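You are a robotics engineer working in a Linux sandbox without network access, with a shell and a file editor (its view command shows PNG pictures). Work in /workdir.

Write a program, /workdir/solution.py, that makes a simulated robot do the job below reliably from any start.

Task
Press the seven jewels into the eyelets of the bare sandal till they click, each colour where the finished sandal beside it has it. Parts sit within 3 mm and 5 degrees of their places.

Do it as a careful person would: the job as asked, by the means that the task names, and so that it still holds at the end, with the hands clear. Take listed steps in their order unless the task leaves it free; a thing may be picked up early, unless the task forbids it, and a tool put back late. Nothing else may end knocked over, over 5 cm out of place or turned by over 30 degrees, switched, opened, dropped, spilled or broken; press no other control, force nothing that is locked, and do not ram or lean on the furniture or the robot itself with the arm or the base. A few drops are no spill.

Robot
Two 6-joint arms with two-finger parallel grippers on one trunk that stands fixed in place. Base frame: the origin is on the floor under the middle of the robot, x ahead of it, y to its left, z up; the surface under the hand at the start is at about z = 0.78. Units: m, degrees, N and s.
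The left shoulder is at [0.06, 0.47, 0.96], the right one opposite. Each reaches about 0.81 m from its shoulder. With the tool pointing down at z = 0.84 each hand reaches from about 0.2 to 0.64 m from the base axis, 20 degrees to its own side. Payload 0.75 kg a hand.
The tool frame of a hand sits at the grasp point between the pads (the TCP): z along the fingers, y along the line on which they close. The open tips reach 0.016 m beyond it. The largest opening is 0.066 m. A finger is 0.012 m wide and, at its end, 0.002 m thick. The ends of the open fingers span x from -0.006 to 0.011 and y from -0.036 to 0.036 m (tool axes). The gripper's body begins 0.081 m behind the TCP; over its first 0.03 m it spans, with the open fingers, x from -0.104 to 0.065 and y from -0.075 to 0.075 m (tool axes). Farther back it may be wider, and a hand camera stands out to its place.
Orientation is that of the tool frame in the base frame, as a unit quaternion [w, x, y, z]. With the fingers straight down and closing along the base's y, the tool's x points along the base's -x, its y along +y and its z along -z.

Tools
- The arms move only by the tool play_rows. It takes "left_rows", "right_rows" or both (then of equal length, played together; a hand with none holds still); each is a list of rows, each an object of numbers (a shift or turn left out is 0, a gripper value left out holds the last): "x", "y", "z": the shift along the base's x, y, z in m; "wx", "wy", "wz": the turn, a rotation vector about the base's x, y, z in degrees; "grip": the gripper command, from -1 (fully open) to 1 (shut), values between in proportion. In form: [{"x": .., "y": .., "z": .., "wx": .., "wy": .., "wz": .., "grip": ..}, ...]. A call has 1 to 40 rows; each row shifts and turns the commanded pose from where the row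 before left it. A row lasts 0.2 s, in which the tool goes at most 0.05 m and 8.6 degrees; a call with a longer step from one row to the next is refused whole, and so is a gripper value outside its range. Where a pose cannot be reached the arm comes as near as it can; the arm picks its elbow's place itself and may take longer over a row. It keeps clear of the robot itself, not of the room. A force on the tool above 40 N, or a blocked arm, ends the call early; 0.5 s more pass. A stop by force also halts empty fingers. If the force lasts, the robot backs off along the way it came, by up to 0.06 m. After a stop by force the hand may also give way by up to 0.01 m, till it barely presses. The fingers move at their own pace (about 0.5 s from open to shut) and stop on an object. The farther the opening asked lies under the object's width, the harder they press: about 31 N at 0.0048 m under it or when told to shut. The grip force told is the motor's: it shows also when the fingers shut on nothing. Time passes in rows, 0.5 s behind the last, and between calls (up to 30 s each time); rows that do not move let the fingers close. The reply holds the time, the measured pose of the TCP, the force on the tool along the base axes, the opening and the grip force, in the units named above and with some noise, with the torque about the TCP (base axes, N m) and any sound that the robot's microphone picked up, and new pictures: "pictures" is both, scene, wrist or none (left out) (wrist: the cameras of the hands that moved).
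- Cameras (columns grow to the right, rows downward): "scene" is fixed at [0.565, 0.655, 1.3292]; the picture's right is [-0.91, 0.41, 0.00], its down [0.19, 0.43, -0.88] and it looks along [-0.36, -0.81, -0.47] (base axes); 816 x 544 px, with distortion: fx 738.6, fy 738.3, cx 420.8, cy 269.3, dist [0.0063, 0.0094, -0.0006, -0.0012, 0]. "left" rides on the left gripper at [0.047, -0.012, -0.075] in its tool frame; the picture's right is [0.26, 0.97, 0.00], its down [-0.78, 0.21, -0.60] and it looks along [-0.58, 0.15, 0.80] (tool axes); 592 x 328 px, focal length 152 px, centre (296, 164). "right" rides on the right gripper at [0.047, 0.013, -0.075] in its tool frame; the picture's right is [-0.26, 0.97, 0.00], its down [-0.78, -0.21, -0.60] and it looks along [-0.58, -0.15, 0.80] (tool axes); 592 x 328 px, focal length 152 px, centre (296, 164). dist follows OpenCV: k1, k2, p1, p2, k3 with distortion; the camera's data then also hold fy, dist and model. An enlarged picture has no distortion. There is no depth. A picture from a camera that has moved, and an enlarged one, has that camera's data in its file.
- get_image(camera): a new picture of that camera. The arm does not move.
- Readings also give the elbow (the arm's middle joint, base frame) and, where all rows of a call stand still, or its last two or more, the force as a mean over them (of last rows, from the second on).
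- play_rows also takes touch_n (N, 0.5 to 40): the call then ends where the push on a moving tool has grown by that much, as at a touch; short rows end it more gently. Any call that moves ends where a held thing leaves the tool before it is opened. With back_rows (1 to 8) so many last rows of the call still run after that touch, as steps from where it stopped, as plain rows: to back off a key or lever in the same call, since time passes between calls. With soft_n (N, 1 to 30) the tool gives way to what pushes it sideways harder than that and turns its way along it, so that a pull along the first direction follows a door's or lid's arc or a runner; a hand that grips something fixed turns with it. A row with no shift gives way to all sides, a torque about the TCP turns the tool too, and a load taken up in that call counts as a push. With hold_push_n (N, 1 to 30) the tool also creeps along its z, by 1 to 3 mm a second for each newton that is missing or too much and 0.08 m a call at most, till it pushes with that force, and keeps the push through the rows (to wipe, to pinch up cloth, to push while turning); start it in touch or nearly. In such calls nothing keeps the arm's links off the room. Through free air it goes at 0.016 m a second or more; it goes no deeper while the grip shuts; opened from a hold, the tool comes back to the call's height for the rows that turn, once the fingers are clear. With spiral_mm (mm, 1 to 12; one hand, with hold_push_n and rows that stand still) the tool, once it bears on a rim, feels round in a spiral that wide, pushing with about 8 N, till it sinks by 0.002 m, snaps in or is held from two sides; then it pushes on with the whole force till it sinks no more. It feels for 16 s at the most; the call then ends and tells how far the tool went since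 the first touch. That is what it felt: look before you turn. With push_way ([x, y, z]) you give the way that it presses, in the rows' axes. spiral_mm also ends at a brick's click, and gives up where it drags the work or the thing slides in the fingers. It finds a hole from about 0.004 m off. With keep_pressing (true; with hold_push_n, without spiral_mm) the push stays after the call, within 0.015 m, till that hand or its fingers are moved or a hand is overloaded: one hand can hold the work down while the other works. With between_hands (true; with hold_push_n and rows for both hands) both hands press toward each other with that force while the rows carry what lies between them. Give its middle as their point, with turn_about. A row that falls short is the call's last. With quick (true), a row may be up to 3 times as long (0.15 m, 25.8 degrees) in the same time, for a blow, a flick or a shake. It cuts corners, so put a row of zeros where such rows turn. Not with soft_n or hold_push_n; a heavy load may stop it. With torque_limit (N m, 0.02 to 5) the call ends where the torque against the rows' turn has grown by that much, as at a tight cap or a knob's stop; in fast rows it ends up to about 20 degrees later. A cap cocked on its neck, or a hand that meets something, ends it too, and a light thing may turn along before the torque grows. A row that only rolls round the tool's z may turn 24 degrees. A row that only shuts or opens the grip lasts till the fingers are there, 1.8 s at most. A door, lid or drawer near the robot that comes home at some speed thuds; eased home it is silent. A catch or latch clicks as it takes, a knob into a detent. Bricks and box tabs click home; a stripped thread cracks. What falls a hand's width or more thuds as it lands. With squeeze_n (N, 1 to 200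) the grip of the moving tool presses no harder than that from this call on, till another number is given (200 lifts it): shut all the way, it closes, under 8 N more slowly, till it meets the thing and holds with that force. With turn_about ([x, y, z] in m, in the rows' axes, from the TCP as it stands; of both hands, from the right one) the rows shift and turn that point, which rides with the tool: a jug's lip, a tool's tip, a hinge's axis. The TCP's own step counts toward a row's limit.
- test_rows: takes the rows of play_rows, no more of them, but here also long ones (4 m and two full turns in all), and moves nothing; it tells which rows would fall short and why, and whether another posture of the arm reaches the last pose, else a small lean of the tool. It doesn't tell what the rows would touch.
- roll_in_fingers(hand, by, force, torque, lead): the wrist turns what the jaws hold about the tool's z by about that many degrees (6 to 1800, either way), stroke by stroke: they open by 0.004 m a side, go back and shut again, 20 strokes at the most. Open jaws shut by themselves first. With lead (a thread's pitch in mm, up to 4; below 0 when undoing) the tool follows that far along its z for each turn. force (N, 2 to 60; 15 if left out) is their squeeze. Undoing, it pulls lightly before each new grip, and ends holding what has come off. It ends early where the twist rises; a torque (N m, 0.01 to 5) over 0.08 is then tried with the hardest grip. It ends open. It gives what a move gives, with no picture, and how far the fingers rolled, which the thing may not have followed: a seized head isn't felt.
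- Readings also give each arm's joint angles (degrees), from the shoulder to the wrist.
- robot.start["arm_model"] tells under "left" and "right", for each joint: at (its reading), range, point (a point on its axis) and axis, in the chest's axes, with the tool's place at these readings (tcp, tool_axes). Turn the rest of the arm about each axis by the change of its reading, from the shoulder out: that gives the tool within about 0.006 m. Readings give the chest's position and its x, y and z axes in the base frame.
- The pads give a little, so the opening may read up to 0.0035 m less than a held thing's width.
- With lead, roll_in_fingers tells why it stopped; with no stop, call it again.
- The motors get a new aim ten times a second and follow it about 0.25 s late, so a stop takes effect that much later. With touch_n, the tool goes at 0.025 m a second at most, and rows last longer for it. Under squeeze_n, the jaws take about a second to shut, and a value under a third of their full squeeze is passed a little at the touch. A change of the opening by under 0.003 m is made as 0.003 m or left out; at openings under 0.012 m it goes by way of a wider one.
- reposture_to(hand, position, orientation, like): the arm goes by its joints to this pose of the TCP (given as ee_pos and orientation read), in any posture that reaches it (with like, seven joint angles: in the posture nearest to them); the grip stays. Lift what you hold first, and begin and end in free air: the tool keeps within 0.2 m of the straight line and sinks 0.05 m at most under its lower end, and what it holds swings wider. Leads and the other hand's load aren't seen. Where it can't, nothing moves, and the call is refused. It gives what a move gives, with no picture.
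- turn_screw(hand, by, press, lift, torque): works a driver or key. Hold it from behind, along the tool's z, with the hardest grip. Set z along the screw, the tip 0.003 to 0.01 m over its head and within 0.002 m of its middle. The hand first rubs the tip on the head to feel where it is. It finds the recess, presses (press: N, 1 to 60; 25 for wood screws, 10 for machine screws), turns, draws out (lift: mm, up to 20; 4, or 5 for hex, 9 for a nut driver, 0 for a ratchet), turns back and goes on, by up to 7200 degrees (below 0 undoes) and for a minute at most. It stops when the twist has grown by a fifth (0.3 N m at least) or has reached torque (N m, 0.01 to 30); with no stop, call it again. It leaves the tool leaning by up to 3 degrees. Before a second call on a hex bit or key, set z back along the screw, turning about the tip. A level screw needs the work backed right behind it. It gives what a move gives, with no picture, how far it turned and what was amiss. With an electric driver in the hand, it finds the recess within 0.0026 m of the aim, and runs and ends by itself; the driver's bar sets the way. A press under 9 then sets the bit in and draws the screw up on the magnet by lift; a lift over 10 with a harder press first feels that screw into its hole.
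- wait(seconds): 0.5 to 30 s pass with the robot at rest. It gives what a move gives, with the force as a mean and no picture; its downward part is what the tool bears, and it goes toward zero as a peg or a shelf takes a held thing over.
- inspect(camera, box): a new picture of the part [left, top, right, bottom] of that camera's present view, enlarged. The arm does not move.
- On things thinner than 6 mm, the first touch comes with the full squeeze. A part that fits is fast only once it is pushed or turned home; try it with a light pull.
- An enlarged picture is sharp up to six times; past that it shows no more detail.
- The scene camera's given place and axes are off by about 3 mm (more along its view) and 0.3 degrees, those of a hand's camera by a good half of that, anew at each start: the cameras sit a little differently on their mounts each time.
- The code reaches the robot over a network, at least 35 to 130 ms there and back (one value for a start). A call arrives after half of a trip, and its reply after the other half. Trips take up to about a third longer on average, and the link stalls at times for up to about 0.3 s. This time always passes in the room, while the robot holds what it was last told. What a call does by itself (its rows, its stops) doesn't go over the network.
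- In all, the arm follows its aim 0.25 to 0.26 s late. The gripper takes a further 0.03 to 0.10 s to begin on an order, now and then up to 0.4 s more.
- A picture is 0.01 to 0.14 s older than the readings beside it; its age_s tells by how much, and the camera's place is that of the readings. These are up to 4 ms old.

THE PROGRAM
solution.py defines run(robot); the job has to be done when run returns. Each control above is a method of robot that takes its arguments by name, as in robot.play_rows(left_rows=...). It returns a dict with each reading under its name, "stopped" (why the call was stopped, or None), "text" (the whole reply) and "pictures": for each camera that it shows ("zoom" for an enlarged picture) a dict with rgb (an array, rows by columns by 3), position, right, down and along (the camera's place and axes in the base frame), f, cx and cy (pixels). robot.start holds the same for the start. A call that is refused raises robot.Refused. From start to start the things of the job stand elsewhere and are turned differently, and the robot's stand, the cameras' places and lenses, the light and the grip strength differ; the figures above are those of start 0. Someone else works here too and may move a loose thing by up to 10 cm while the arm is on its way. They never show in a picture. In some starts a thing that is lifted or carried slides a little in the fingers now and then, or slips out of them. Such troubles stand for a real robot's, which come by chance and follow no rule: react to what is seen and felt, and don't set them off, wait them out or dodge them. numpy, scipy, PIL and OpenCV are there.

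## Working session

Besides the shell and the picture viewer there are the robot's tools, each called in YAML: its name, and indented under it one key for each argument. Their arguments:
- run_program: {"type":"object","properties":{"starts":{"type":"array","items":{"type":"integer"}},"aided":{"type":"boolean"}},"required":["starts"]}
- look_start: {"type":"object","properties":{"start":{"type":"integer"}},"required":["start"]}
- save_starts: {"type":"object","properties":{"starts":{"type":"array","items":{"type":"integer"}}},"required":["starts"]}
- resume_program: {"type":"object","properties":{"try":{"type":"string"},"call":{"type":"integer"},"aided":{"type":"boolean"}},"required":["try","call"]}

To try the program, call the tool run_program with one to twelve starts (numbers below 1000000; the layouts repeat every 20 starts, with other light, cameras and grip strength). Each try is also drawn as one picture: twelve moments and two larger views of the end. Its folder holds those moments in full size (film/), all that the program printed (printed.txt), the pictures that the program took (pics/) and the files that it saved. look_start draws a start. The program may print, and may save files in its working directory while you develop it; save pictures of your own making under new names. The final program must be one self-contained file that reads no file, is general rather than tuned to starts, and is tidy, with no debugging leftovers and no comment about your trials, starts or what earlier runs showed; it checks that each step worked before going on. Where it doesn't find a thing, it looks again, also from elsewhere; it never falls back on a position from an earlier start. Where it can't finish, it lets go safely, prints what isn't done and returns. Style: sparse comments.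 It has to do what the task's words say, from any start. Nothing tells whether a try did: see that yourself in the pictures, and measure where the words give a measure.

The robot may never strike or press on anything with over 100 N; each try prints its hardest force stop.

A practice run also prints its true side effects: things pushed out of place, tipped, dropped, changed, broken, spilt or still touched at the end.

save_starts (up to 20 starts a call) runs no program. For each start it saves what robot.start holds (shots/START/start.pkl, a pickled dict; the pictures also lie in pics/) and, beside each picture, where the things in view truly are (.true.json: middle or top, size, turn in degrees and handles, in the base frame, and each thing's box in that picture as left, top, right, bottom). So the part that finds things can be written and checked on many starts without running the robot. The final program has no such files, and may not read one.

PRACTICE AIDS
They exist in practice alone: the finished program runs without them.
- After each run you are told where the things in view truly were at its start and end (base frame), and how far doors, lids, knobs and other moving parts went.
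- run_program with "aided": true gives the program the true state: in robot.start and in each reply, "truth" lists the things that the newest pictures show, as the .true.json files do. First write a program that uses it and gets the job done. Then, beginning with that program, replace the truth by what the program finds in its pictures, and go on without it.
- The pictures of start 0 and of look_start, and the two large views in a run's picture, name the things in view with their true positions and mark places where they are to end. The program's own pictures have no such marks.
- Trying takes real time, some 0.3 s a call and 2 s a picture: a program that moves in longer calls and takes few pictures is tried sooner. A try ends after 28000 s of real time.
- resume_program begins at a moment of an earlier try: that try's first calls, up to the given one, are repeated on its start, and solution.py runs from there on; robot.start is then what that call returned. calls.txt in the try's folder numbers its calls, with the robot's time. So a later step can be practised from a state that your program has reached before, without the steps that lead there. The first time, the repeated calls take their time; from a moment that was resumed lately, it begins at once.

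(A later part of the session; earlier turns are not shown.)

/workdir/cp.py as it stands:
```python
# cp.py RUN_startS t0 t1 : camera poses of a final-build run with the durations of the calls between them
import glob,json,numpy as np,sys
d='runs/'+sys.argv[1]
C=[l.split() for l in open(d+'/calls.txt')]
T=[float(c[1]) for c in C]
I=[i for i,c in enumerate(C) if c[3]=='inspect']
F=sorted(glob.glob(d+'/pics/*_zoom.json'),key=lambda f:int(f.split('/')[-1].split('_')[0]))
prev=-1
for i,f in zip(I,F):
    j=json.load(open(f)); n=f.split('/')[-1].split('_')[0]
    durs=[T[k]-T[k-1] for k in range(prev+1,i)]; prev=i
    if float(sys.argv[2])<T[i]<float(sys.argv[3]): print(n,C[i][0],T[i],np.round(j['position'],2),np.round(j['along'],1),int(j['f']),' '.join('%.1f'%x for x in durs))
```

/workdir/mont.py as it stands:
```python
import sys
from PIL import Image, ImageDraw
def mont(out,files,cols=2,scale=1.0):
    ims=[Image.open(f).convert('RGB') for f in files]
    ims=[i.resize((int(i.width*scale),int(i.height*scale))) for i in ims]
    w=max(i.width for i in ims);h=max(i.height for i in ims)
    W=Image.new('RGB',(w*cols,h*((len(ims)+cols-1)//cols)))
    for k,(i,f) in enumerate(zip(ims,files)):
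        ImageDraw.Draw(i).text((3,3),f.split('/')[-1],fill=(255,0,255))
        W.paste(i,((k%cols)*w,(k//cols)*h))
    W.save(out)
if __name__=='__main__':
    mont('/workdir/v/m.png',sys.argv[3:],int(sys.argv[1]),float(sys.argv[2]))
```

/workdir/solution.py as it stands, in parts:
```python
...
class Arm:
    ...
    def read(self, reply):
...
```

View /workdir/runs/038_start419/film.png

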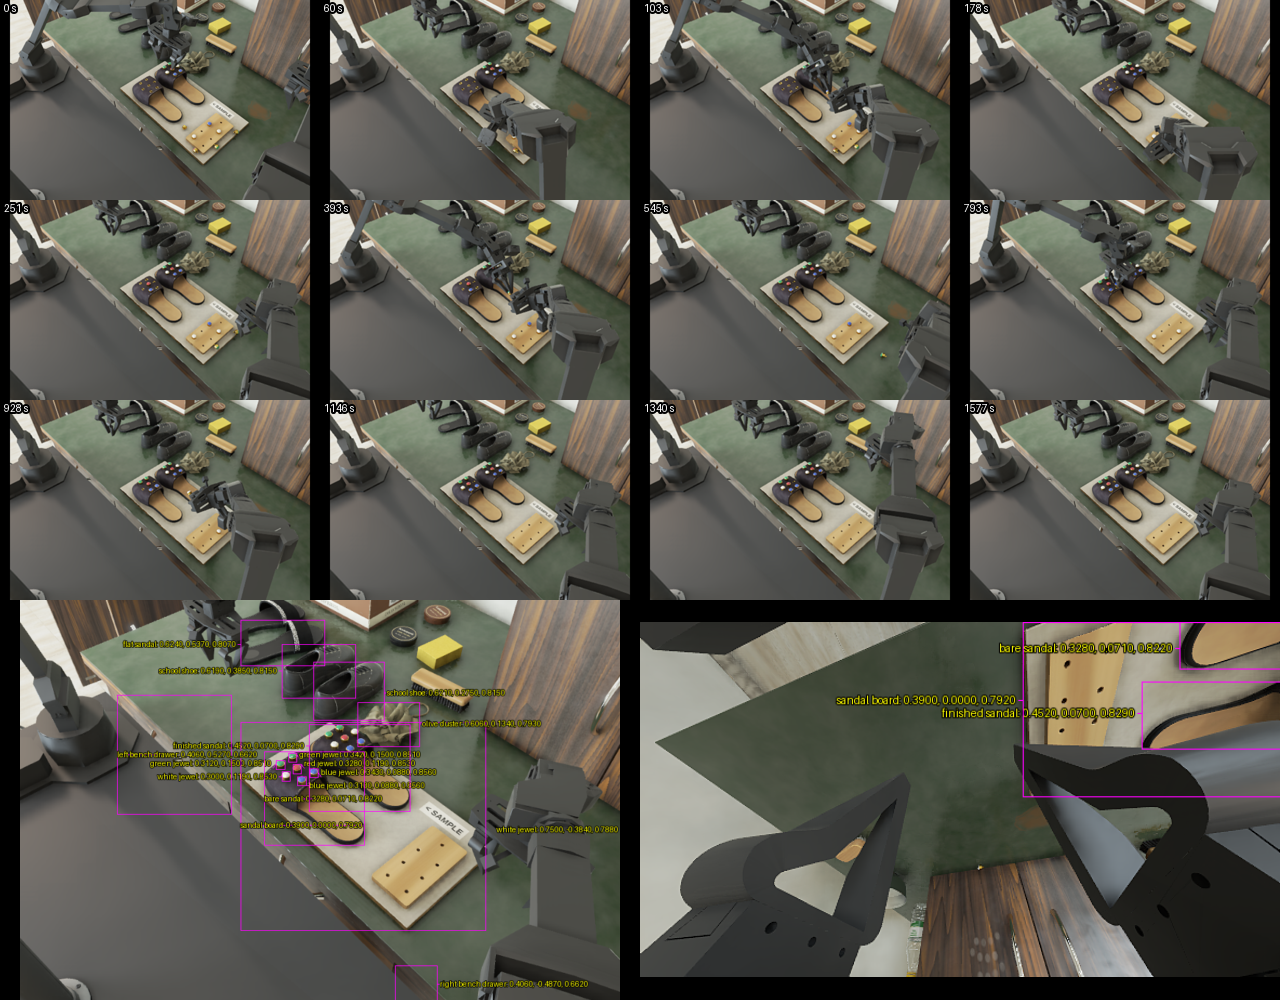

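```bash
cd /workdir; python3 cp.py 038_start419 0 2000 | awk '{print}' | tail -130 | head -75 | cut -c1-110
```

```text
604 553 900.4 [ 0.36 -0.35  0.89] [ 0.3  0.3 -0.9] 806 2.4
606 555 902.8 [ 0.36 -0.35  0.88] [ 0.3  0.3 -0.9] 757 2.3
609 558 911.4 [ 0.36 -0.35  0.88] [ 0.3  0.3 -0.9] 777 6.3 2.2
614 563 918.3 [ 0.35 -0.35  0.91] [ 0.3  0.3 -0.9] 739 1.8 1.5 1.8 1.7
618 566 928.0 [ 0.39 -0.08  0.99] [-0.2  0.2 -1. ] 745 2.3 7.3
621 569 932.8 [0.32 0.09 1.02] [ 0.6 -0.5 -0.6] 553 1.4 3.3
624 572 937.0 [0.31 0.04 0.98] [ 0.8 -0.4 -0.5] 616 1.6 2.4
626 574 939.6 [0.34 0.04 0.98] [ 0.6 -0.5 -0.6] 832 2.4
628 576 941.7 [0.34 0.03 0.98] [ 0.6 -0.5 -0.6] 812 1.9
630 578 943.9 [0.34 0.04 0.98] [ 0.6 -0.5 -0.6] 819 2.0
632 580 946.5 [0.34 0.03 0.98] [ 0.6 -0.5 -0.6] 892 2.5
634 582 949.3 [0.34 0.02 0.97] [ 0.6 -0.5 -0.6] 842 2.7
640 588 961.6 [0.34 0.02 0.97] [ 0.6 -0.5 -0.6] 806 2.6 1.4 1.3 2.0 4.9
642 590 965.3 [0.26 0.11 1.01] [ 0.6  0.1 -0.8] 526 3.5
643 591 965.6 [0.26 0.11 1.01] [ 0.6  0.1 -0.8] 805 
645 593 968.1 [0.26 0.11 0.97] [ 0.6  0.1 -0.8] 509 2.4
647 595 970.4 [0.26 0.1  0.95] [ 0.6  0.2 -0.8] 475 2.2
649 597 972.6 [0.26 0.1  0.94] [ 0.6  0.1 -0.8] 442 2.0
659 606 988.3 [ 0.33 -0.18  1.12] [ 0.6 -0.2 -0.8] 364 1.9 1.3 1.9 1.8 1.7 2.8 1.7 2.5
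662 609 994.4 [ 0.33 -0.18  0.99] [ 0.6 -0.2 -0.8] 733 3.6 2.3
663 610 995.0 [ 0.33 -0.18  0.99] [ 0.6 -0.2 -0.8] 274 
667 614 1002.0 [ 0.27 -0.18  0.89] [ 1.  -0.2 -0.2] 624 3.6 1.2 2.1
669 616 1004.7 [ 0.3  -0.18  0.86] [ 1.  -0.2 -0.1] 827 2.6
671 618 1006.7 [ 0.3  -0.18  0.86] [ 1.  -0.2 -0.2] 819 1.8
673 620 1008.6 [ 0.3  -0.18  0.87] [ 1.  -0.2 -0.2] 806 1.8
675 622 1011.2 [ 0.3  -0.18  0.85] [ 1.  -0.2 -0.2] 892 2.4
677 624 1013.6 [ 0.31 -0.18  0.85] [ 1.  -0.2 -0.2] 847 2.3
682 629 1021.1 [ 0.31 -0.18  0.88] [ 1.  -0.2 -0.2] 805 2.2 1.4 2.1 1.7
691 637 1043.6 [ 0.33 -0.18  1.12] [ 0.5 -0.2 -0.8] 378 2.2 7.2 2.7 2.1 1.5 1.8 4.9
694 640 1048.3 [ 0.41 -0.21  1.12] [ 0.6 -0.2 -0.8] 375 2.5 2.0
697 643 1052.7 [ 0.33 -0.13  1.12] [ 0.6 -0.1 -0.8] 375 1.9 2.3
700 646 1057.6 [ 0.3  -0.15  1.12] [ 0.6 -0.2 -0.8] 371 2.9 1.9
703 649 1063.1 [ 0.4  -0.17  1.11] [ 0.6 -0.1 -0.8] 375 3.1 2.3
706 652 1067.8 [ 0.3  -0.32  1.13] [ 0.5 -0.1 -0.8] 384 2.0 2.6
709 655 1074.3 [ 0.28 -0.01  1.11] [ 0.6 -0.1 -0.8] 366 3.1 3.3
712 658 1082.2 [ 0.44 -0.32  1.12] [ 0.5 -0.1 -0.8] 383 4.3 3.5
716 661 1086.9 [ 0.36 -0.07  1.08] [ 0.8  0.1 -0.6] 370 1.5 3.1
719 664 1093.3 [ 0.45 -0.21  1.08] [ 0.8 -0.  -0.6] 380 3.8 2.5
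722 667 1097.0 [ 0.47 -0.34  1.1 ] [ 0.8 -0.1 -0.6] 377 1.3 2.3
725 670 1101.8 [ 0.43 -0.09  1.06] [ 0.8  0.1 -0.5] 370 1.5 3.1
728 673 1107.2 [ 0.3  -0.49  1.13] [ 0.6 -0.1 -0.8] 388 1.2 4.1
731 676 1111.0 [ 0.44 -0.49  1.12] [ 0.5 -0.1 -0.8] 372 1.2 2.5
735 680 1117.9 [0.3  0.17 1.12] [ 0.6  0.2 -0.8] 363 3.1 1.2 2.5
738 683 1124.6 [0.4  0.19 1.11] [ 0.7  0.1 -0.7] 375 4.3 2.3
742 687 1134.2 [ 0.52 -0.49  1.11] [ 0.7 -0.1 -0.7] 372 5.1 1.1 3.3
746 691 1141.9 [0.48 0.21 1.09] [ 0.8  0.1 -0.7] 375 3.4 1.1 3.1
750 694 1146.4 [0.3  0.34 1.13] [ 0.6  0.1 -0.8] 375 1.3 3.0
753 697 1150.2 [0.44 0.34 1.12] [ 0.6  0.1 -0.8] 372 1.2 2.5
756 700 1153.7 [0.51 0.35 1.11] [ 0.7  0.1 -0.7] 375 1.3 2.0
759 703 1158.2 [0.29 0.51 1.13] [ 0.6  0.1 -0.8] 380 1.2 3.1
762 706 1162.0 [0.44 0.51 1.12] [ 0.6  0.2 -0.8] 372 1.2 2.5
765 709 1165.5 [0.51 0.5  1.11] [ 0.7  0.2 -0.7] 372 1.2 2.1
769 713 1173.1 [0.3  0.1  1.02] [ 0.6  0.2 -0.8] 400 2.2 1.0 4.3
770 714 1173.5 [0.3  0.1  1.02] [ 0.6  0.2 -0.8] 419 
774 718 1180.5 [ 0.34 -0.18  1.12] [ 0.5 -0.2 -0.8] 367 3.0 1.2 2.6
777 721 1185.7 [ 0.41 -0.2   1.12] [ 0.6 -0.2 -0.8] 377 2.8 2.1
780 724 1189.9 [ 0.33 -0.13  1.12] [ 0.6 -0.1 -0.8] 378 1.8 2.3
783 727 1194.9 [ 0.3  -0.15  1.12] [ 0.6 -0.2 -0.8] 372 3.0 1.9
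786 730 1200.3 [ 0.4  -0.17  1.11] [ 0.6 -0.1 -0.8] 375 3.0 2.3
789 733 1205.3 [ 0.3  -0.32  1.13] [ 0.6 -0.2 -0.8] 378 2.2 2.7
793 736 1211.8 [ 0.28 -0.01  1.11] [ 0.6 -0.1 -0.8] 369 3.0 3.4
796 739 1219.9 [ 0.44 -0.32  1.12] [ 0.5 -0.1 -0.8] 378 4.5 3.5
799 742 1224.7 [ 0.35 -0.07  1.08] [ 0.8  0.1 -0.6] 374 1.6 3.0
802 745 1231.7 [ 0.48 -0.19  1.1 ] [ 0.7 -0.  -0.7] 374 4.2 2.6
805 748 1235.5 [ 0.47 -0.34  1.1 ] [ 0.8 -0.1 -0.6] 378 1.2 2.5
808 751 1240.3 [ 0.43 -0.09  1.06] [ 0.8  0.1 -0.5] 374 1.6 3.0
811 754 1245.9 [ 0.3  -0.49  1.13] [ 0.6 -0.1 -0.8] 383 1.3 4.1
814 757 1249.7 [ 0.44 -0.49  1.12] [ 0.5 -0.1 -0.8] 381 1.2 2.5
818 761 1256.5 [0.3  0.17 1.12] [ 0.6  0.2 -0.8] 362 3.1 1.0 2.5
821 764 1263.6 [0.4  0.19 1.11] [ 0.7  0.1 -0.7] 378 4.7 2.3
826 768 1273.0 [ 0.52 -0.49  1.11] [ 0.7 -0.2 -0.7] 367 4.9 1.1 3.2
830 772 1280.7 [0.48 0.21 1.09] [ 0.8  0.1 -0.7] 372 3.4 1.1 3.0
833 775 1285.2 [0.29 0.34 1.13] [ 0.6  0.1 -0.8] 377 1.3 3.1
836 778 1289.1 [0.44 0.34 1.12] [ 0.6  0.2 -0.8] 372 1.3 2.5
839 781 1292.6 [0.51 0.35 1.11] [ 0.7  0.1 -0.7] 370 1.3 2.1
```

```bash
cd /workdir && P=runs/038_start419/pics; python3 mont.py 2 1 $(for n in 712 719 722 742; do echo $P/${n}_zoom.png; done)
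```

```text
(no output)
```

View /workdir/v/m.png

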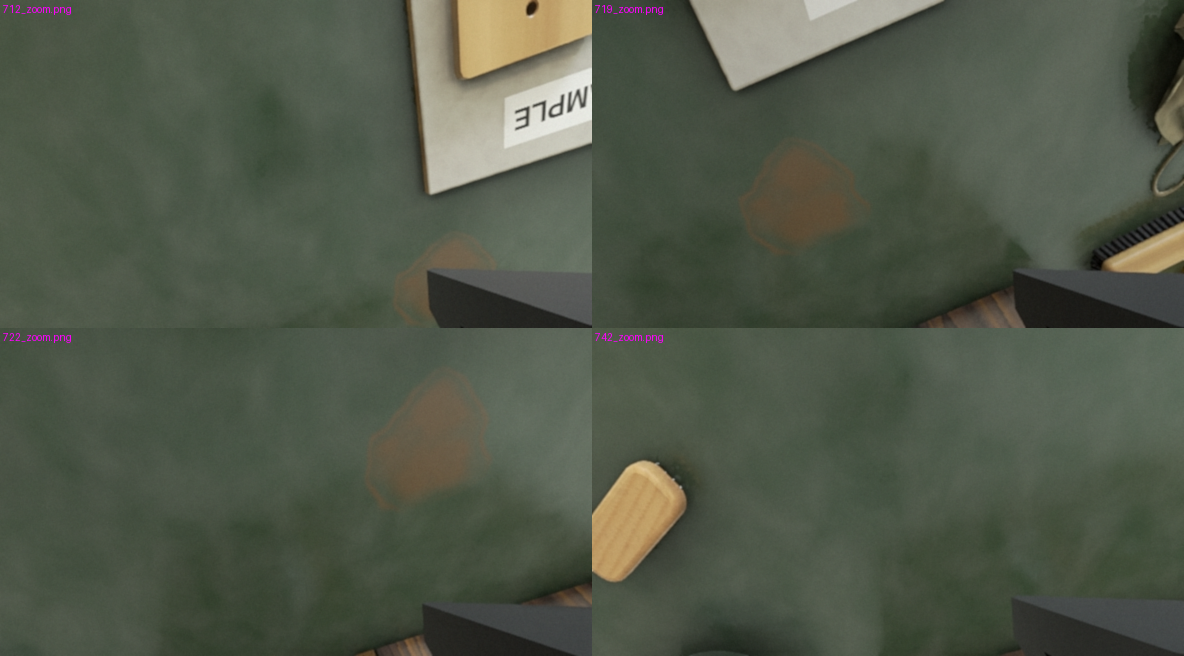

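```bash
cd /workdir && python3 - <<'E'
import json,glob
seen=set()
for f in sorted(glob.glob('shots/19/pics/*.true.json')+glob.glob('shots/13/pics/*.true.json')+glob.glob('shots/1/pics/*.true.json')):
    for t in json.load(open(f))['things']:
        if 'jewel' in t['name'] or 'sandal' in t['name'] or t['name'] in seen: continue
        seen.add(t['name']); print({k:v for k,v in t.items() if k not in('box','corners')})
E
python3 cp.py 038_start415 0 2000 | awk '{n=0; for(i=1;i<=NF;i++) if($i ~ /\]$/) n=i; s=""; for(i=n+2;i<=NF;i++) s=s" "$i; if (NF-n-1>=5) print $1,$2,$3,s}'
```

```text
{'name': 'olive duster', 'centre': [0.606, 0.134, 0.793], 'top_z': 0.819, 'own_corners': [[0.668, 0.196, 0.781], [0.549, 0.175, 0.782], [0.549, 0.104, 0.782], [0.67, 0.098, 0.782]], 'lies_open': 0.36}
{'name': 'school shoe', 'centre': [0.621, 0.275, 0.815], 'size': [0.225, 0.083, 0.07], 'yaw': 4.0, 'tilt': 0, 'foot_top_z': [0.78, 0.85]}
{'name': 'tie of the olive duster', 'centre': [0.705, 0.13, 0.782], 'top_z': 0.782}
{'name': 'middle bench drawer', 'centre': [0.406, 0.02, 0.662], 'handles': [[0.219, 0.02, 0.677]], 'moves': 'slides', 'axis': [-1.0, 0.0, 0.0], 'now': 0.0, 'shut_open': [0.0, 0.33]}
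{'name': 'right small cupboard door', 'centre': [0.774, -0.419, 1.002], 'handles': [[0.734, -0.33, 0.98]], 'moves': 'turns', 'axis': [0.0, 0.0, 1.0], 'pivot': [0.774, -0.55, 0.0], 'now': 0.0, 'shut_open': [0.0, 112.0]}
{'name': 'right bench drawer', 'centre': [0.406, -0.487, 0.662], 'handles': [[0.219, -0.487, 0.677]], 'moves': 'slides', 'axis': [-1.0, 0.0, 0.0], 'now': 0.0, 'shut_open': [0.0, 0.33]}
086 71 97.6  2.6 1.4 2.1 1.9 5.2
116 97 128.8  1.9 1.1 1.2 1.8 1.5 2.8 1.4 2.5
180 153 217.2  2.7 1.4 1.5 2.0 5.2
204 175 244.9  1.8 1.2 1.2 1.7 1.6 2.8 1.3 2.4
237 205 285.1  1.1 1.8 1.3 1.8 1.5
268 234 328.1  2.6 1.4 1.2 1.9 4.8
297 261 360.9  1.8 1.8 1.2 1.1 2.0 1.6 2.5 1.2 2.4
323 285 395.7  1.4 1.6 1.6 1.9 1.4 1.8 2.4
362 321 460.2  2.1 5.5 2.4 2.0 2.1 1.7 1.8 1.1 1.2 1.2 2.1 1.6 2.4 4.8
409 366 530.4  2.7 1.3 1.2 2.0 4.3
432 388 558.3  1.8 1.2 1.2 1.9 1.6 3.0 1.3 2.4
472 426 624.0  2.2 7.1 2.4 2.0 1.9 1.8 1.8 1.1 1.6 1.2 2.1 1.6 2.4 4.8
493 446 654.4  1.5 1.6 1.5 2.0 1.6
515 467 690.5  2.3 1.4 1.1 2.0 4.8
540 491 720.1  1.9 1.1 1.2 1.8 1.5 2.8 1.4 2.3
578 528 783.0  2.3 5.8 1.9 2.0 2.0 1.5 1.8 1.8 1.1 1.0 1.2 2.1 1.6 2.0 3.8
636 584 865.3  2.6 1.4 1.2 1.9 4.8
656 603 891.3  1.9 1.7 1.2 1.2 1.7 1.6 2.6 1.1 2.4
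719 664 988.2  2.7 1.4 1.1 2.0 5.2
755 699 1027.0  1.8 1.8 1.2 1.1 1.8 1.1 1.6 1.8
```

```bash
cd /workdir && python3 cp.py 038_start415 244 296; python3 cp.py 038_start415 0 30;  P=runs/038_start415/pics; python3 mont.py 4 0.55 $(ls $P/*_zoom.png | awk -F'[/_]' '$5>=212 && $5<=238' | head -12)
```

```text
204 175 244.9 [ 0.33 -0.17  1.11] [ 0.6 -0.2 -0.8] 363 1.8 1.2 1.2 1.7 1.6 2.8 1.3 2.4
208 178 254.5 [ 0.32 -0.23  0.99] [ 0.6 -0.2 -0.8] 745 7.2 2.4
209 179 254.8 [ 0.32 -0.23  0.99] [ 0.6 -0.2 -0.8] 322 
213 183 261.4 [ 0.4  -0.23  0.92] [ 0.4 -0.1 -0.9] 555 3.4 1.4 1.7
215 185 263.5 [ 0.39 -0.23  0.9 ] [ 0.4 -0.1 -0.9] 751 2.1
217 187 265.2 [ 0.38 -0.23  0.9 ] [ 0.4 -0.1 -0.9] 721 1.7
220 189 267.4 [ 0.38 -0.23  0.89] [ 0.4 -0.1 -0.9] 805 2.1
222 191 269.8 [ 0.38 -0.23  0.88] [ 0.4 -0.1 -0.9] 768 2.3
224 193 271.6 [ 0.37 -0.23  0.88] [ 0.5 -0.1 -0.9] 780 1.7
226 195 273.6 [ 0.37 -0.23  0.88] [ 0.5 -0.1 -0.9] 780 2.0
228 197 275.7 [ 0.37 -0.23  0.88] [ 0.5 -0.1 -0.9] 777 2.0
230 199 277.5 [ 0.37 -0.23  0.88] [ 0.5 -0.1 -0.9] 777 1.8
237 205 285.1 [ 0.37 -0.23  0.91] [ 0.5 -0.1 -0.9] 721 1.1 1.8 1.3 1.8 1.5
240 208 292.1 [ 0.38 -0.08  0.99] [-0.1  0.2 -1. ] 699 2.2 4.7
003 3 4.4 [0.28 0.32 1.06] [ 0.6  0.1 -0.8] 609 -1029.2 3.4
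007 6 7.3 [ 0.28 -0.32  1.06] [ 0.6 -0.2 -0.8] 613 1.1 1.7
010 8 10.6 [0.36 0.15 1.16] [ 0.6  0.1 -0.8] 298 3.2
011 9 11.2 [0.36 0.15 1.16] [ 0.6  0.1 -0.8] 703 
012 10 11.3 [0.36 0.15 1.16] [ 0.6  0.1 -0.8] 498 
014 12 13.3 [0.41 0.18 1.16] [ 0.7  0.1 -0.7] 306 1.9
015 13 13.8 [0.41 0.18 1.16] [ 0.7  0.1 -0.7] 503 
016 14 14.0 [0.41 0.18 1.16] [ 0.7  0.1 -0.7] 581 
019 16 16.3 [0.3  0.1  1.15] [ 0.7 -0.  -0.7] 304 2.2
020 17 16.8 [0.3  0.1  1.15] [ 0.7 -0.  -0.7] 791 
021 18 16.9 [0.3  0.1  1.15] [ 0.7 -0.  -0.7] 498 
023 20 18.9 [0.33 0.14 1.16] [ 0.7  0.  -0.7] 304 1.9
024 21 19.4 [0.33 0.14 1.16] [ 0.7  0.  -0.7] 806 
025 22 19.6 [0.33 0.14 1.16] [ 0.7  0.  -0.7] 911 
030 26 25.7 [ 0.32 -0.18  1.12] [ 0.6 -0.2 -0.8] 370 2.7 1.0 2.4
```

View /workdir/v/m.png

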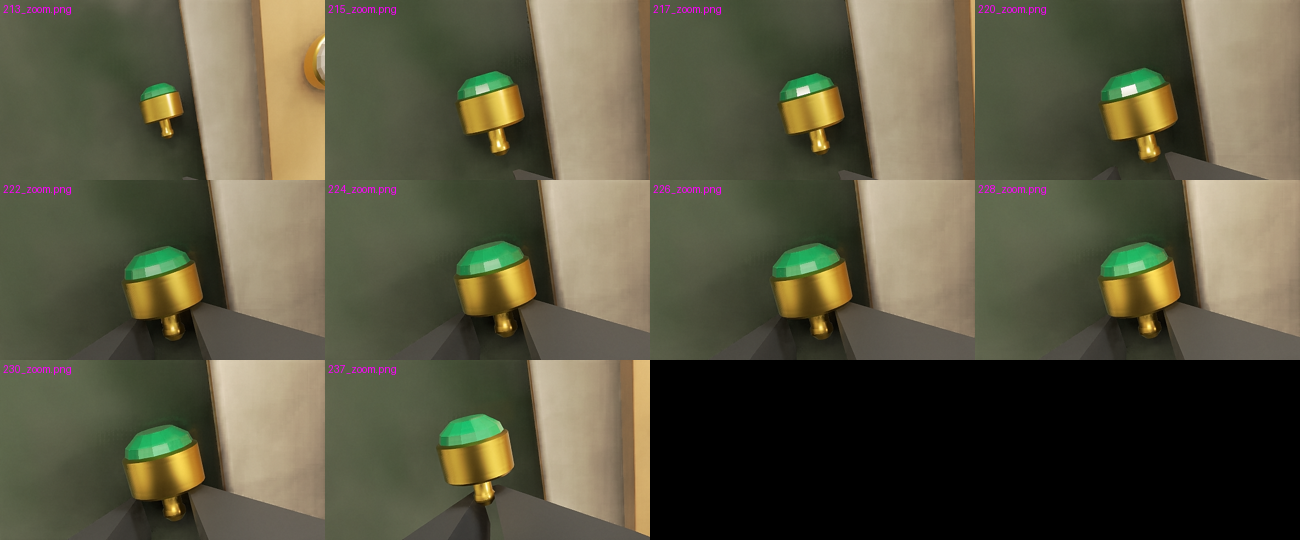

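```bash
cd /workdir && wc -l solution.py && cp solution.py /tmp/sol_check.py && diff -r src /tmp/src_038 && echo same_src && python3 -c "import ast;ast.parse(open('solution.py').read());print('ok')" && grep -n "open(\|truth\|imwrite\|\.save(\|pickle" solution.py; grep -n "#" solution.py | head -40; ls runs | tail -14
```

```text
1701 solution.py
same_src
ok
105:# ---------------------------------------------------------------- pictures
327:# ---------------------------------------------------------------- arms
530:# ---------------------------------------------------------------- jewels
532:# Radius and height of a jewel from the pin's tip to the stone's top, about the middle of its brass cup.
699:# ---------------------------------------------------------------- sandals
701:# A strap's frame lies in its middle eyelet, with y towards the toe and z along the eyelets.
803:# ---------------------------------------------------------------- the board
889:# ---------------------------------------------------------------- hands
1108:# ---------------------------------------------------------------- planning
1110:# Between two hands at a wider angle than this, the grippers' bodies come too near the work.
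1242:# ---------------------------------------------------------------- the job
1247:# A jewel between the fingers seems farther from the camera than it is, by this share.
1249:# Where a set jewel lies in the tool's frame when the fingertips stand on its stone.
1271:    # ------------------------------------------------------------ sandals
1328:            # An eyelet behind the jewel would falsify its distance, so that is kept.
1335:    # ------------------------------------------------------------ loose jewels
1492:        # The taker first comes aslant, as the jewel's lean does not show end-on.
1503:    # ------------------------------------------------------------ setting
1625:    # ------------------------------------------------------------ course of the work
037_start410
037_start411
038_start412
038_start413
038_start414
038_start415
038_start416
038_start417
038_start418
038_start419
038_start420
038_start424
038_start430
038_start431
```

```bash
cd /workdir && for d in runs/038_*; do echo "== $d"; cat $d/printed.txt | tail -5; done; ls runs/038_start419; cat src/h_job.py | head -330
```

```text
== runs/038_start412
All seven jewels have clicked in and match the sample.
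== runs/038_start413
A step did not work: something is in the fingers' way.
A step did not work: the hand came down beside the eyelet.
All seven jewels have clicked in and match the sample.
== runs/038_start414
A step did not work: the jewel has turned in the fingers.
A step did not work: the right arm was stopped (stopped in row 35 (right hand): the held thing left the tool; the commanded pose is now the measured one).
All seven jewels have clicked in and match the sample.
== runs/038_start415
A step did not work: the fingers did not close on the jewel.
A step did not work: the hand came down beside the eyelet.
All seven jewels have clicked in and match the sample.
== runs/038_start416
A step did not work: the jewel is not where it was.
A jewel has come loose again.
A step did not work: the right arm was stopped (stopped in row 5 (right hand): the held thing left the tool; the commanded pose is now the measured one).
All seven jewels have clicked in and match the sample.
== runs/038_start417
A step did not work: the jewel is not where it was.
A step did not work: something is in the fingers' way.
A step did not work: something is in the fingers' way.
A step did not work: something is in the fingers' way.
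All seven jewels have clicked in and match the sample.
== runs/038_start418
All seven jewels have clicked in and match the sample.
== runs/038_start419
A step did not work: no more jewels are to be found.
A step did not work: no more jewels are to be found.
A step did not work: no more jewels are to be found.
A step did not work: no more jewels are to be found.
Not done: no jewel of the right colour has clicked into these eyelets: middle right; no more jewels are to be found.
== runs/038_start420
A step did not work: something is in the fingers' way.
A step did not work: the jewel is not where it was.
A step did not work: something is in the fingers' way.
All seven jewels have clicked in and match the sample.
== runs/038_start424
A step did not work: something is in the fingers' way.
All seven jewels have clicked in and match the sample.
== runs/038_start430
A step did not work: the jewel is not where it was.
A step did not work: something is in the fingers' way.
All seven jewels have clicked in and match the sample.
== runs/038_start431
A step did not work: the fingers did not close on the jewel.
A step did not work: the fingers did not close on the jewel.
All seven jewels have clicked in and match the sample.
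calls.txt
film
film.png
pics
printed.txt
solution.py


# ---------------------------------------------------------------- the job

PATIENCE, MOST_PRESSINGS = 40, 2
SEARCH_STEPS = [(0, 0), (0.09, 0), (0, -0.12), (0, 0.12), (-0.07, 0),
                (0.09, -0.12), (0.09, 0.12), (0, 0.24), (0, -0.24)]
# A jewel between the fingers seems farther from the camera than it is, by this share.
LOOKS_FARTHER = 0.015
# Where a set jewel lies in the tool's frame when the fingertips stand on its stone.
ASTRIDE = Pose(DOWN, (PAD + MM, 0, TIP + TOP - 0.6 * MM))


class Job:
    """The right hand lifts a jewel by its pin; the left takes it over by the cup and presses it in."""

    def __init__(self, robot):
        self.robot = robot
        self.sounds = []
        self.left, self.right = Hand(robot, "left", self.sounds), Hand(robot, "right", self.sounds)
        self.strap = self.sample = self.board = self.tones = None
        self.filled, self.clicked = list(NONE_SET), list(NONE_SET)
        self.pressings, self.miscoloured = [0] * len(EYELETS), []
        self.fast = self.fumbles = self.latest = 0
        self.reviewed, self.in_doubt = False, False
        self.views, self.misses, self.blanks = [], [], []

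    @property
    def straps(self):
        return [self.strap, self.sample]

    # ------------------------------------------------------------ sandals

    def strap_view(self, strap, radius):
        view = self.left.look(strap.p, radius)
        if self.left.held is not None:
            cup = np.vstack([circle((0, 0, z), 8 * MM, 12)[0] for z in (-HALF_CUP, TOP)])
            view.plain = copy.copy(view)
            view.hidden = view.hidden.copy()
            view.hide((view.tool * self.left.held)(cup))
        return view

    def seek_strap(self, filled, near):
        """Looks from one place after another for a strap that has just these places filled."""
        hand = self.left
        height = 0.24 if hand.held is None else 0.13
        for step in SEARCH_STEPS:
            place = np.r_[near[:2] + step, TABLE + STRAP_HEIGHT]
            with contextlib.suppress(Failed):
                hand.travel(hand.over(place, height))
                wide = hand.look(place, 0.13)
                for guess in strap_guesses(wide, place, 0.2):
                    strap = self.confirm_strap(wide, guess, filled)
                    if strap:
                        return strap
        raise NotFound("a sandal is not to be found")

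    def confirm_strap(self, wide, guess, filled):
        toe = toe_ahead(wide, guess)
        if abs(toe) < 0.2:
            return None
        guess = guess * Pose(about(UP, 180 * (toe < 0)))
        view = self.strap_view(guess, 0.06)
        strap, fit = fit_strap(view, guess, filled, 0.012, 0.07)
        if fit < 0.52 or not view.sees(view.project(strap(EYELETS))).all() or angle(strap.z, UP) > 14:
            return None
        if self.tones is not None and norm((strap.p - self.sample.p)[:2]) < 0.05:
            return None
        unlike = sum(bare == full for bare, full in zip(bare_eyelets(view, strap), filled))
        return self.left.plumb(view, strap) if unlike <= 1 else None

    def study_sandals(self):
        self.strap = self.seek_strap(NONE_SET, np.array([0.4, 0.17]))
        self.sample = self.seek_strap(ALL_SET, self.strap.p + 0.08 * AHEAD)
        self.tones = stone_tones(self.left.look(self.sample.p, 0.05), self.sample)
        self.board = level(self.sample) * SAMPLE_ON_BOARD.inv()
        self.left.travel(self.left.rest)

    def track_strap(self, within):
        """Measures the strap anew, and with it the jewel in the hand."""
        hand = self.left
        view = self.strap_view(self.strap, 0.04 + within / 2)
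        strap, fit = fit_strap(view, self.strap, self.filled, within, 0.05 if within > 0.01 else 0.025)
        if within < 0.01:
            fit = support(view, lambda eye: joined(strap_parts(self.filled, eye)), strap, least=0.08)
        if fit < 0.5 or angle(strap.z, UP) > 14:
            return False
        if hand.held is not None:
            # An eyelet behind the jewel would falsify its distance, so that is kept.
            jewel = Jewel(view.plain, view.tool * hand.held, 0.0002, 0.01, (1.0, 0.6, 0.4, 0.4))
            if jewel.fit > 0.4:
                hand.held = view.tool.inv() * jewel.pose
        self.strap = hand.plumb(view, strap) if within > 0.01 and fit > 0.7 else strap
        return True

    # ------------------------------------------------------------ loose jewels

    def seek_jewels(self):
        """Yields the loose jewels in sight, for one place to look from after another."""
        rack = self.board(RACK.pose.p)[:2]
        places = [np.array([x, y]) for x in (0.34, 0.48, 0.6) for y in np.arange(-0.5, 0.55, 0.17)]
        places.sort(key=lambda place: norm(place - rack))
        self.views = []
        for place in [rack + (0, -0.02), rack + (0.08, -0.05), rack + (0.03, 0.06)] + places:
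            place = np.r_[place, TABLE + 0.015]
            hand, other = (self.right, self.left) if place[1] < 0.06 else (self.left, self.right)
            try:
                self.withdraw(other)
                hand.open_to(FULL_OPENING)
                hand.travel(hand.over(place, 0.25))
            except Failed:
                continue
            view = hand.look(place, 0.11)
            self.views.append(view)
            board, fit = fit_board(view, level(self.board), 0.11, 10, 0.05)
            if fit > 0.62:
                self.board = hand.plumb(view, board) if fit > 0.85 else board
            yield view, self.loose_jewels(view, place)

    def loose_jewels(self, view, place):
        jewels = []
        for spot in jewel_spots(view, place, 0.22, 12):
            if all(norm(spot[:2] - jewel.p[:2]) > 0.017 for jewel in jewels):
                jewel = find_jewel(view, spot, 0.012)
                if jewel and jewel.score > 0.48 and self.is_loose(jewel):
                    pixel = view.project(jewel.pose.p)
                    if view.sees(pixel, 6):
                        jewels.append(Pose(settled(jewel.pose).R, view.on_level(pixel, TABLE + 0.018)))
        return jewels

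    def is_loose(self, jewel):
        """Tells loose jewels from set ones and from eyelets, which look like jewels seen end-on."""
        sight = jewel.pose.p - jewel.eye
        above = jewel.eye + sight * (TABLE + STRAP_HEIGHT - jewel.eye[2]) / sight[2]
        on_strap, on_sample = (norm((above - strap.p)[:2]) < 0.062 for strap in self.straps)
        on_strap |= norm(sight) < 0.2 and jewel.pose.p[2] > TABLE + STRAP_HEIGHT - 0.012
        toppled = max(abs(jewel.pose.z[2]), abs(jewel.pose.z @ unit(sight))) < 0.7 and jewel.score > 0.68
        return not on_sample and (toppled or not on_strap)

    def sandals(self):
        """The sandals' frames as the right hand finds them, by way of the board."""
        sample = self.board * SAMPLE_ON_BOARD
        if norm(sample.p - self.sample.p) > 0.04:
            return [level(strap) for strap in self.straps]
        return [sample * level(self.sample).inv() * level(self.strap), sample]

    def plan(self, hand, jewel, eye, neighbours):
        blocks = [block.placed(self.board) for block in (TABLE_TOP, BOARD, RACK)]
        blocks += [block.placed(strap) for block in SANDAL for strap in self.sandals()]
        blocks = blocks_round(jewel, eye, blocks)
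        blocks += [Block(Pose(p=jewel.p + d + 0.008 * UP), (0.011, 0.011), 0.011) for d in neighbours]
        tried = [(part, x) for place, part, x in self.misses if norm((place - jewel.p)[:2]) < 0.025]
        return plan_grasp(hand, jewel, (PIN, CUP) if hand is self.right else (CUP,), blocks, self.straps, tried)

    def fetch(self):
        """Takes up the easiest jewel; first those close to the sandal, as a knock on it loosens the set ones."""
        for view, jewels in self.seek_jewels():
            choices = []
            for jewel in jewels:
                neighbours = [other.p - jewel.p for other in jewels if 0 < norm(other.p - jewel.p) < 0.06]
                places = [place for place, _, _ in self.misses] + 2 * self.blanks
                failures = sum(norm((place - jewel.p)[:2]) < 0.025 for place in places)
                from_sandal = min(block.placed(self.sandals()[0]).beside(jewel.p) for block in SANDAL)
                urgent = failures < 3 and from_sandal < 0.035
                for hand in (self.right, self.left):
                    cost = self.plan(hand, jewel, view.pose.p, neighbours)[0] + 40 * failures + 60 * (hand is self.left)
                    cost -= 300 * urgent
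                    if cost < np.inf and failures < 6:
                        choices.append((cost, hand, jewel, neighbours))
                        if cost < 130:
                            break
            if choices:
                return self.pick(*min(choices, key=lambda choice: choice[0])[1:])
        self.in_doubt = True
        del self.misses[::2], self.blanks[::2]
        raise NotFound("no more jewels are to be found")

    def look_closely(self, hand, place):
        hand.open_to(FULL_OPENING)
        for distance, slant in ((0.11, 0.36), (0.13, 0.05)):
            hand.travel(hand.over(place, distance, slant))
            with contextlib.suppress(Failed):
                found = hand.see(place, 0.028)
                if self.is_loose(found):
                    return found
        self.blanks.append(place)
        raise Failed("no loose jewel lies there")

    def pick(self, hand, jewel, neighbours):
        self.withdraw(self.left if hand is self.right else self.right)
        self.misses.append([jewel.p, None, UP])
        found = self.look_closely(hand, jewel.p)
        jewel = settled(found.pose)
        board, fit = fit_board(hand.look(jewel.p, 0.1), level(self.board), 0.015, 2, 0.01)
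        if fit > 0.62:
            self.board = board
        for leeway in (13, 18, 25):
            cost, *plan = self.plan(hand, jewel, found.eye, neighbours)
            if cost == np.inf:
                raise Failed("the jewel is out of reach")
            tool, grasp = plan
            self.misses[-1][1:] = grasp.part, tool.R[:, 0]
            hand.move(grasp.tool(jewel, tool.R, STAND_OFF))
            near = hand.approach(jewel, grasp, tool.R)
            if angle(settled(near).z, jewel.z) < leeway:
                break
            jewel, self.misses[-1][1] = Pose(settled(near).R, jewel.p), None
            hand.shift(-0.05 * hand.pose.z)
        else:
            raise Failed("it is not clear how the jewel lies")
        hand.take(near, grasp, tool.R)
        hand.shift(0.012 * UP, pace=0.006)
        hand.shift(0.015 * UP)
        if not hand.holds(grasp.part):
            raise Failed("the jewel slipped out")
        self.misses.pop()
        self.fumbles = 0

    def lay(self, hand):
        """Lays the held jewel on its side where the right hand can take it by the pin."""
        with contextlib.suppress(Failed):
            hand.see_held()
        for spot in free_spots(self.views, {hand, self.right}, self.straps):
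            cost, *plan = plan_laying(hand, spot, self.straps)
            if cost < np.inf:
                break
        else:
            raise Failed("there is no way to lay the jewel down")
        self.withdraw(self.left if hand is self.right else self.right)
        hand.travel(plan[0].shifted(0.035 * UP))
        hand.touch_down(plan[0])
        hand.open_to(0.024)
        hand.play([], rest=3)
        hand.shift(0.02 * UP - 0.02 * hand.pose.z, pace=0.012)

    def hand_over(self):
        giver, taker = self.right, self.left
        self.fumbles += 1
        held = giver.see_held().local
        lean = angle(held.z, -UP) / 2
        if not 35 < lean < WIDEST_PITCH / 2:
            return self.lay(giver)
        drop = 0.075 * np.sin(np.radians(lean)) - 0.094 * np.cos(np.radians(lean))
        place = np.array([np.clip(self.strap.p[0] + 0.05, 0.36, 0.48), np.clip(self.strap.p[1] - 0.16, -0.04, 0.03),
                          TABLE + 0.13 + max(drop, 0.0)])
        R = about(AHEAD, lean) @ about(UP, -90) @ DOWN
        R = turn_onto(R @ held.z, about(AHEAD, -lean) @ UP) @ R
        self.withdraw(taker)
        giver.travel(Pose(R, place - R @ held.p))
        jewel, R = giver.see_held().pose, about(AHEAD, -lean) @ DOWN
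        if angle(jewel.z, -R[:, 2]) > 12:
            raise Failed("the jewel has turned in the fingers")
        # The taker first comes aslant, as the jewel's lean does not show end-on.
        grasp, aslant = (Grasp(CUP, about(LEFT, tilt) @ -UP, 12 * MM) for tilt in (0, 18))
        taker.open_to(FULL_OPENING)
        taker.move(grasp.tool(jewel, R, 0.085).shifted(0.03 * R[:, 0]))
        jewel = Pose(jewel.R, taker.see(jewel.p, 0.035, jewel.z).pose.p)
        seen = taker.approach(jewel, aslant, R)
        taker.take(seen if angle(seen.z, jewel.z) < 20 else Pose(jewel.R, seen.p), grasp, R)
        giver.open_to(0.016)
        giver.shift(-0.05 * giver.pose.z, pace=0.02)
        self.withdraw(giver)

    # ------------------------------------------------------------ setting

    def eyelets_like(self, tone):
        """The places where the sample has a stone of this tone, the likest first."""
        gaps = np.array([norm(chroma(tone) - chroma(other)) for other in self.tones])
        return [k for k in np.argsort(gaps) if norm(chroma(self.tones[k]) - chroma(self.tones[gaps.argmin()])) < 0.45]

    def above(self, k, local, height):
        """Tool pose that holds the local pose that high over its seat, the fingers closing along the sandal."""
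        R = self.strap.R @ DOWN
        R = R if R[0, 0] < 0 else R @ about(UP, 180)
        R = turn_onto(R @ local.z, self.strap.z) @ R
        return Pose(R, self.strap(EYELETS[k] + SEAT + height * UP) - R @ local.p)

    def offset(self, k):
        return self.strap.inv()(self.left.pose((self.left.held or ASTRIDE).p)) - EYELETS[k] - SEAT

    def come_over(self, k, local, height=0.06):
        hand = self.left
        self.withdraw(self.right)
        hand.travel(self.above(k, local, height))
        if not self.track_strap(0.025):
            self.strap = self.seek_strap(self.filled, self.strap.p)
            hand.travel(self.above(k, local, height))
            if not self.track_strap(0.025):
                raise Failed("the sandal is not where it was")

    def close_in(self, k, height, within):
        self.left.move(self.above(k, self.left.held or ASTRIDE, height), pace=0.015 if height > 0.012 else 0.005)
        if not self.track_strap(within):
            raise Failed("the sandal is not where it was")

    def line_up(self, k, height):
        """Hovers that high till it is right over the seat, then comes down on it."""
        for leeway in np.arange(0.6, 1.5, 0.1):
            self.close_in(k, height, 0.005)
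            if norm(self.offset(k)[:2]) < leeway * MM:
                break
        self.close_in(k, 0.0, 0.008)
        offset = self.offset(k)
        if offset[2] > 4.8 * MM or norm(offset[:2]) > 2.5 * MM:
            raise Failed("the hand came down beside the eyelet")

    def set_jewel(self):
        hand = self.left
        jewel = hand.see_held()
        free = [] if jewel.tone is None else [k for k in self.eyelets_like(jewel.tone) if not self.filled[k]]
        if not free or angle(hand.held.z, -UP) > 20:
            self.in_doubt = not free
            return self.lay(hand)
        k = free[0]
        self.come_over(k, hand.held)
        hand.see_held()
        hand.held = hand.held.shifted(LOOKS_FARTHER * (hand.mount.p - hand.held.p))
        self.close_in(k, PIN_LENGTH + 0.018, 0.008)
        self.reviewed, self.in_doubt = False, True
        self.line_up(k, PIN_LENGTH + 0.004)
        self.press(k, (5, 9, 12, 15))
        hand.open_to(0.025)
        self.filled[k], self.pressings[k] = True, 0
        self.lift_off(k)

    def press(self, k, forces):
        self.left.press(forces)
        self.clicked[k], self.latest = "snap" in self.sounds, k

    def lift_off(self, k):
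```

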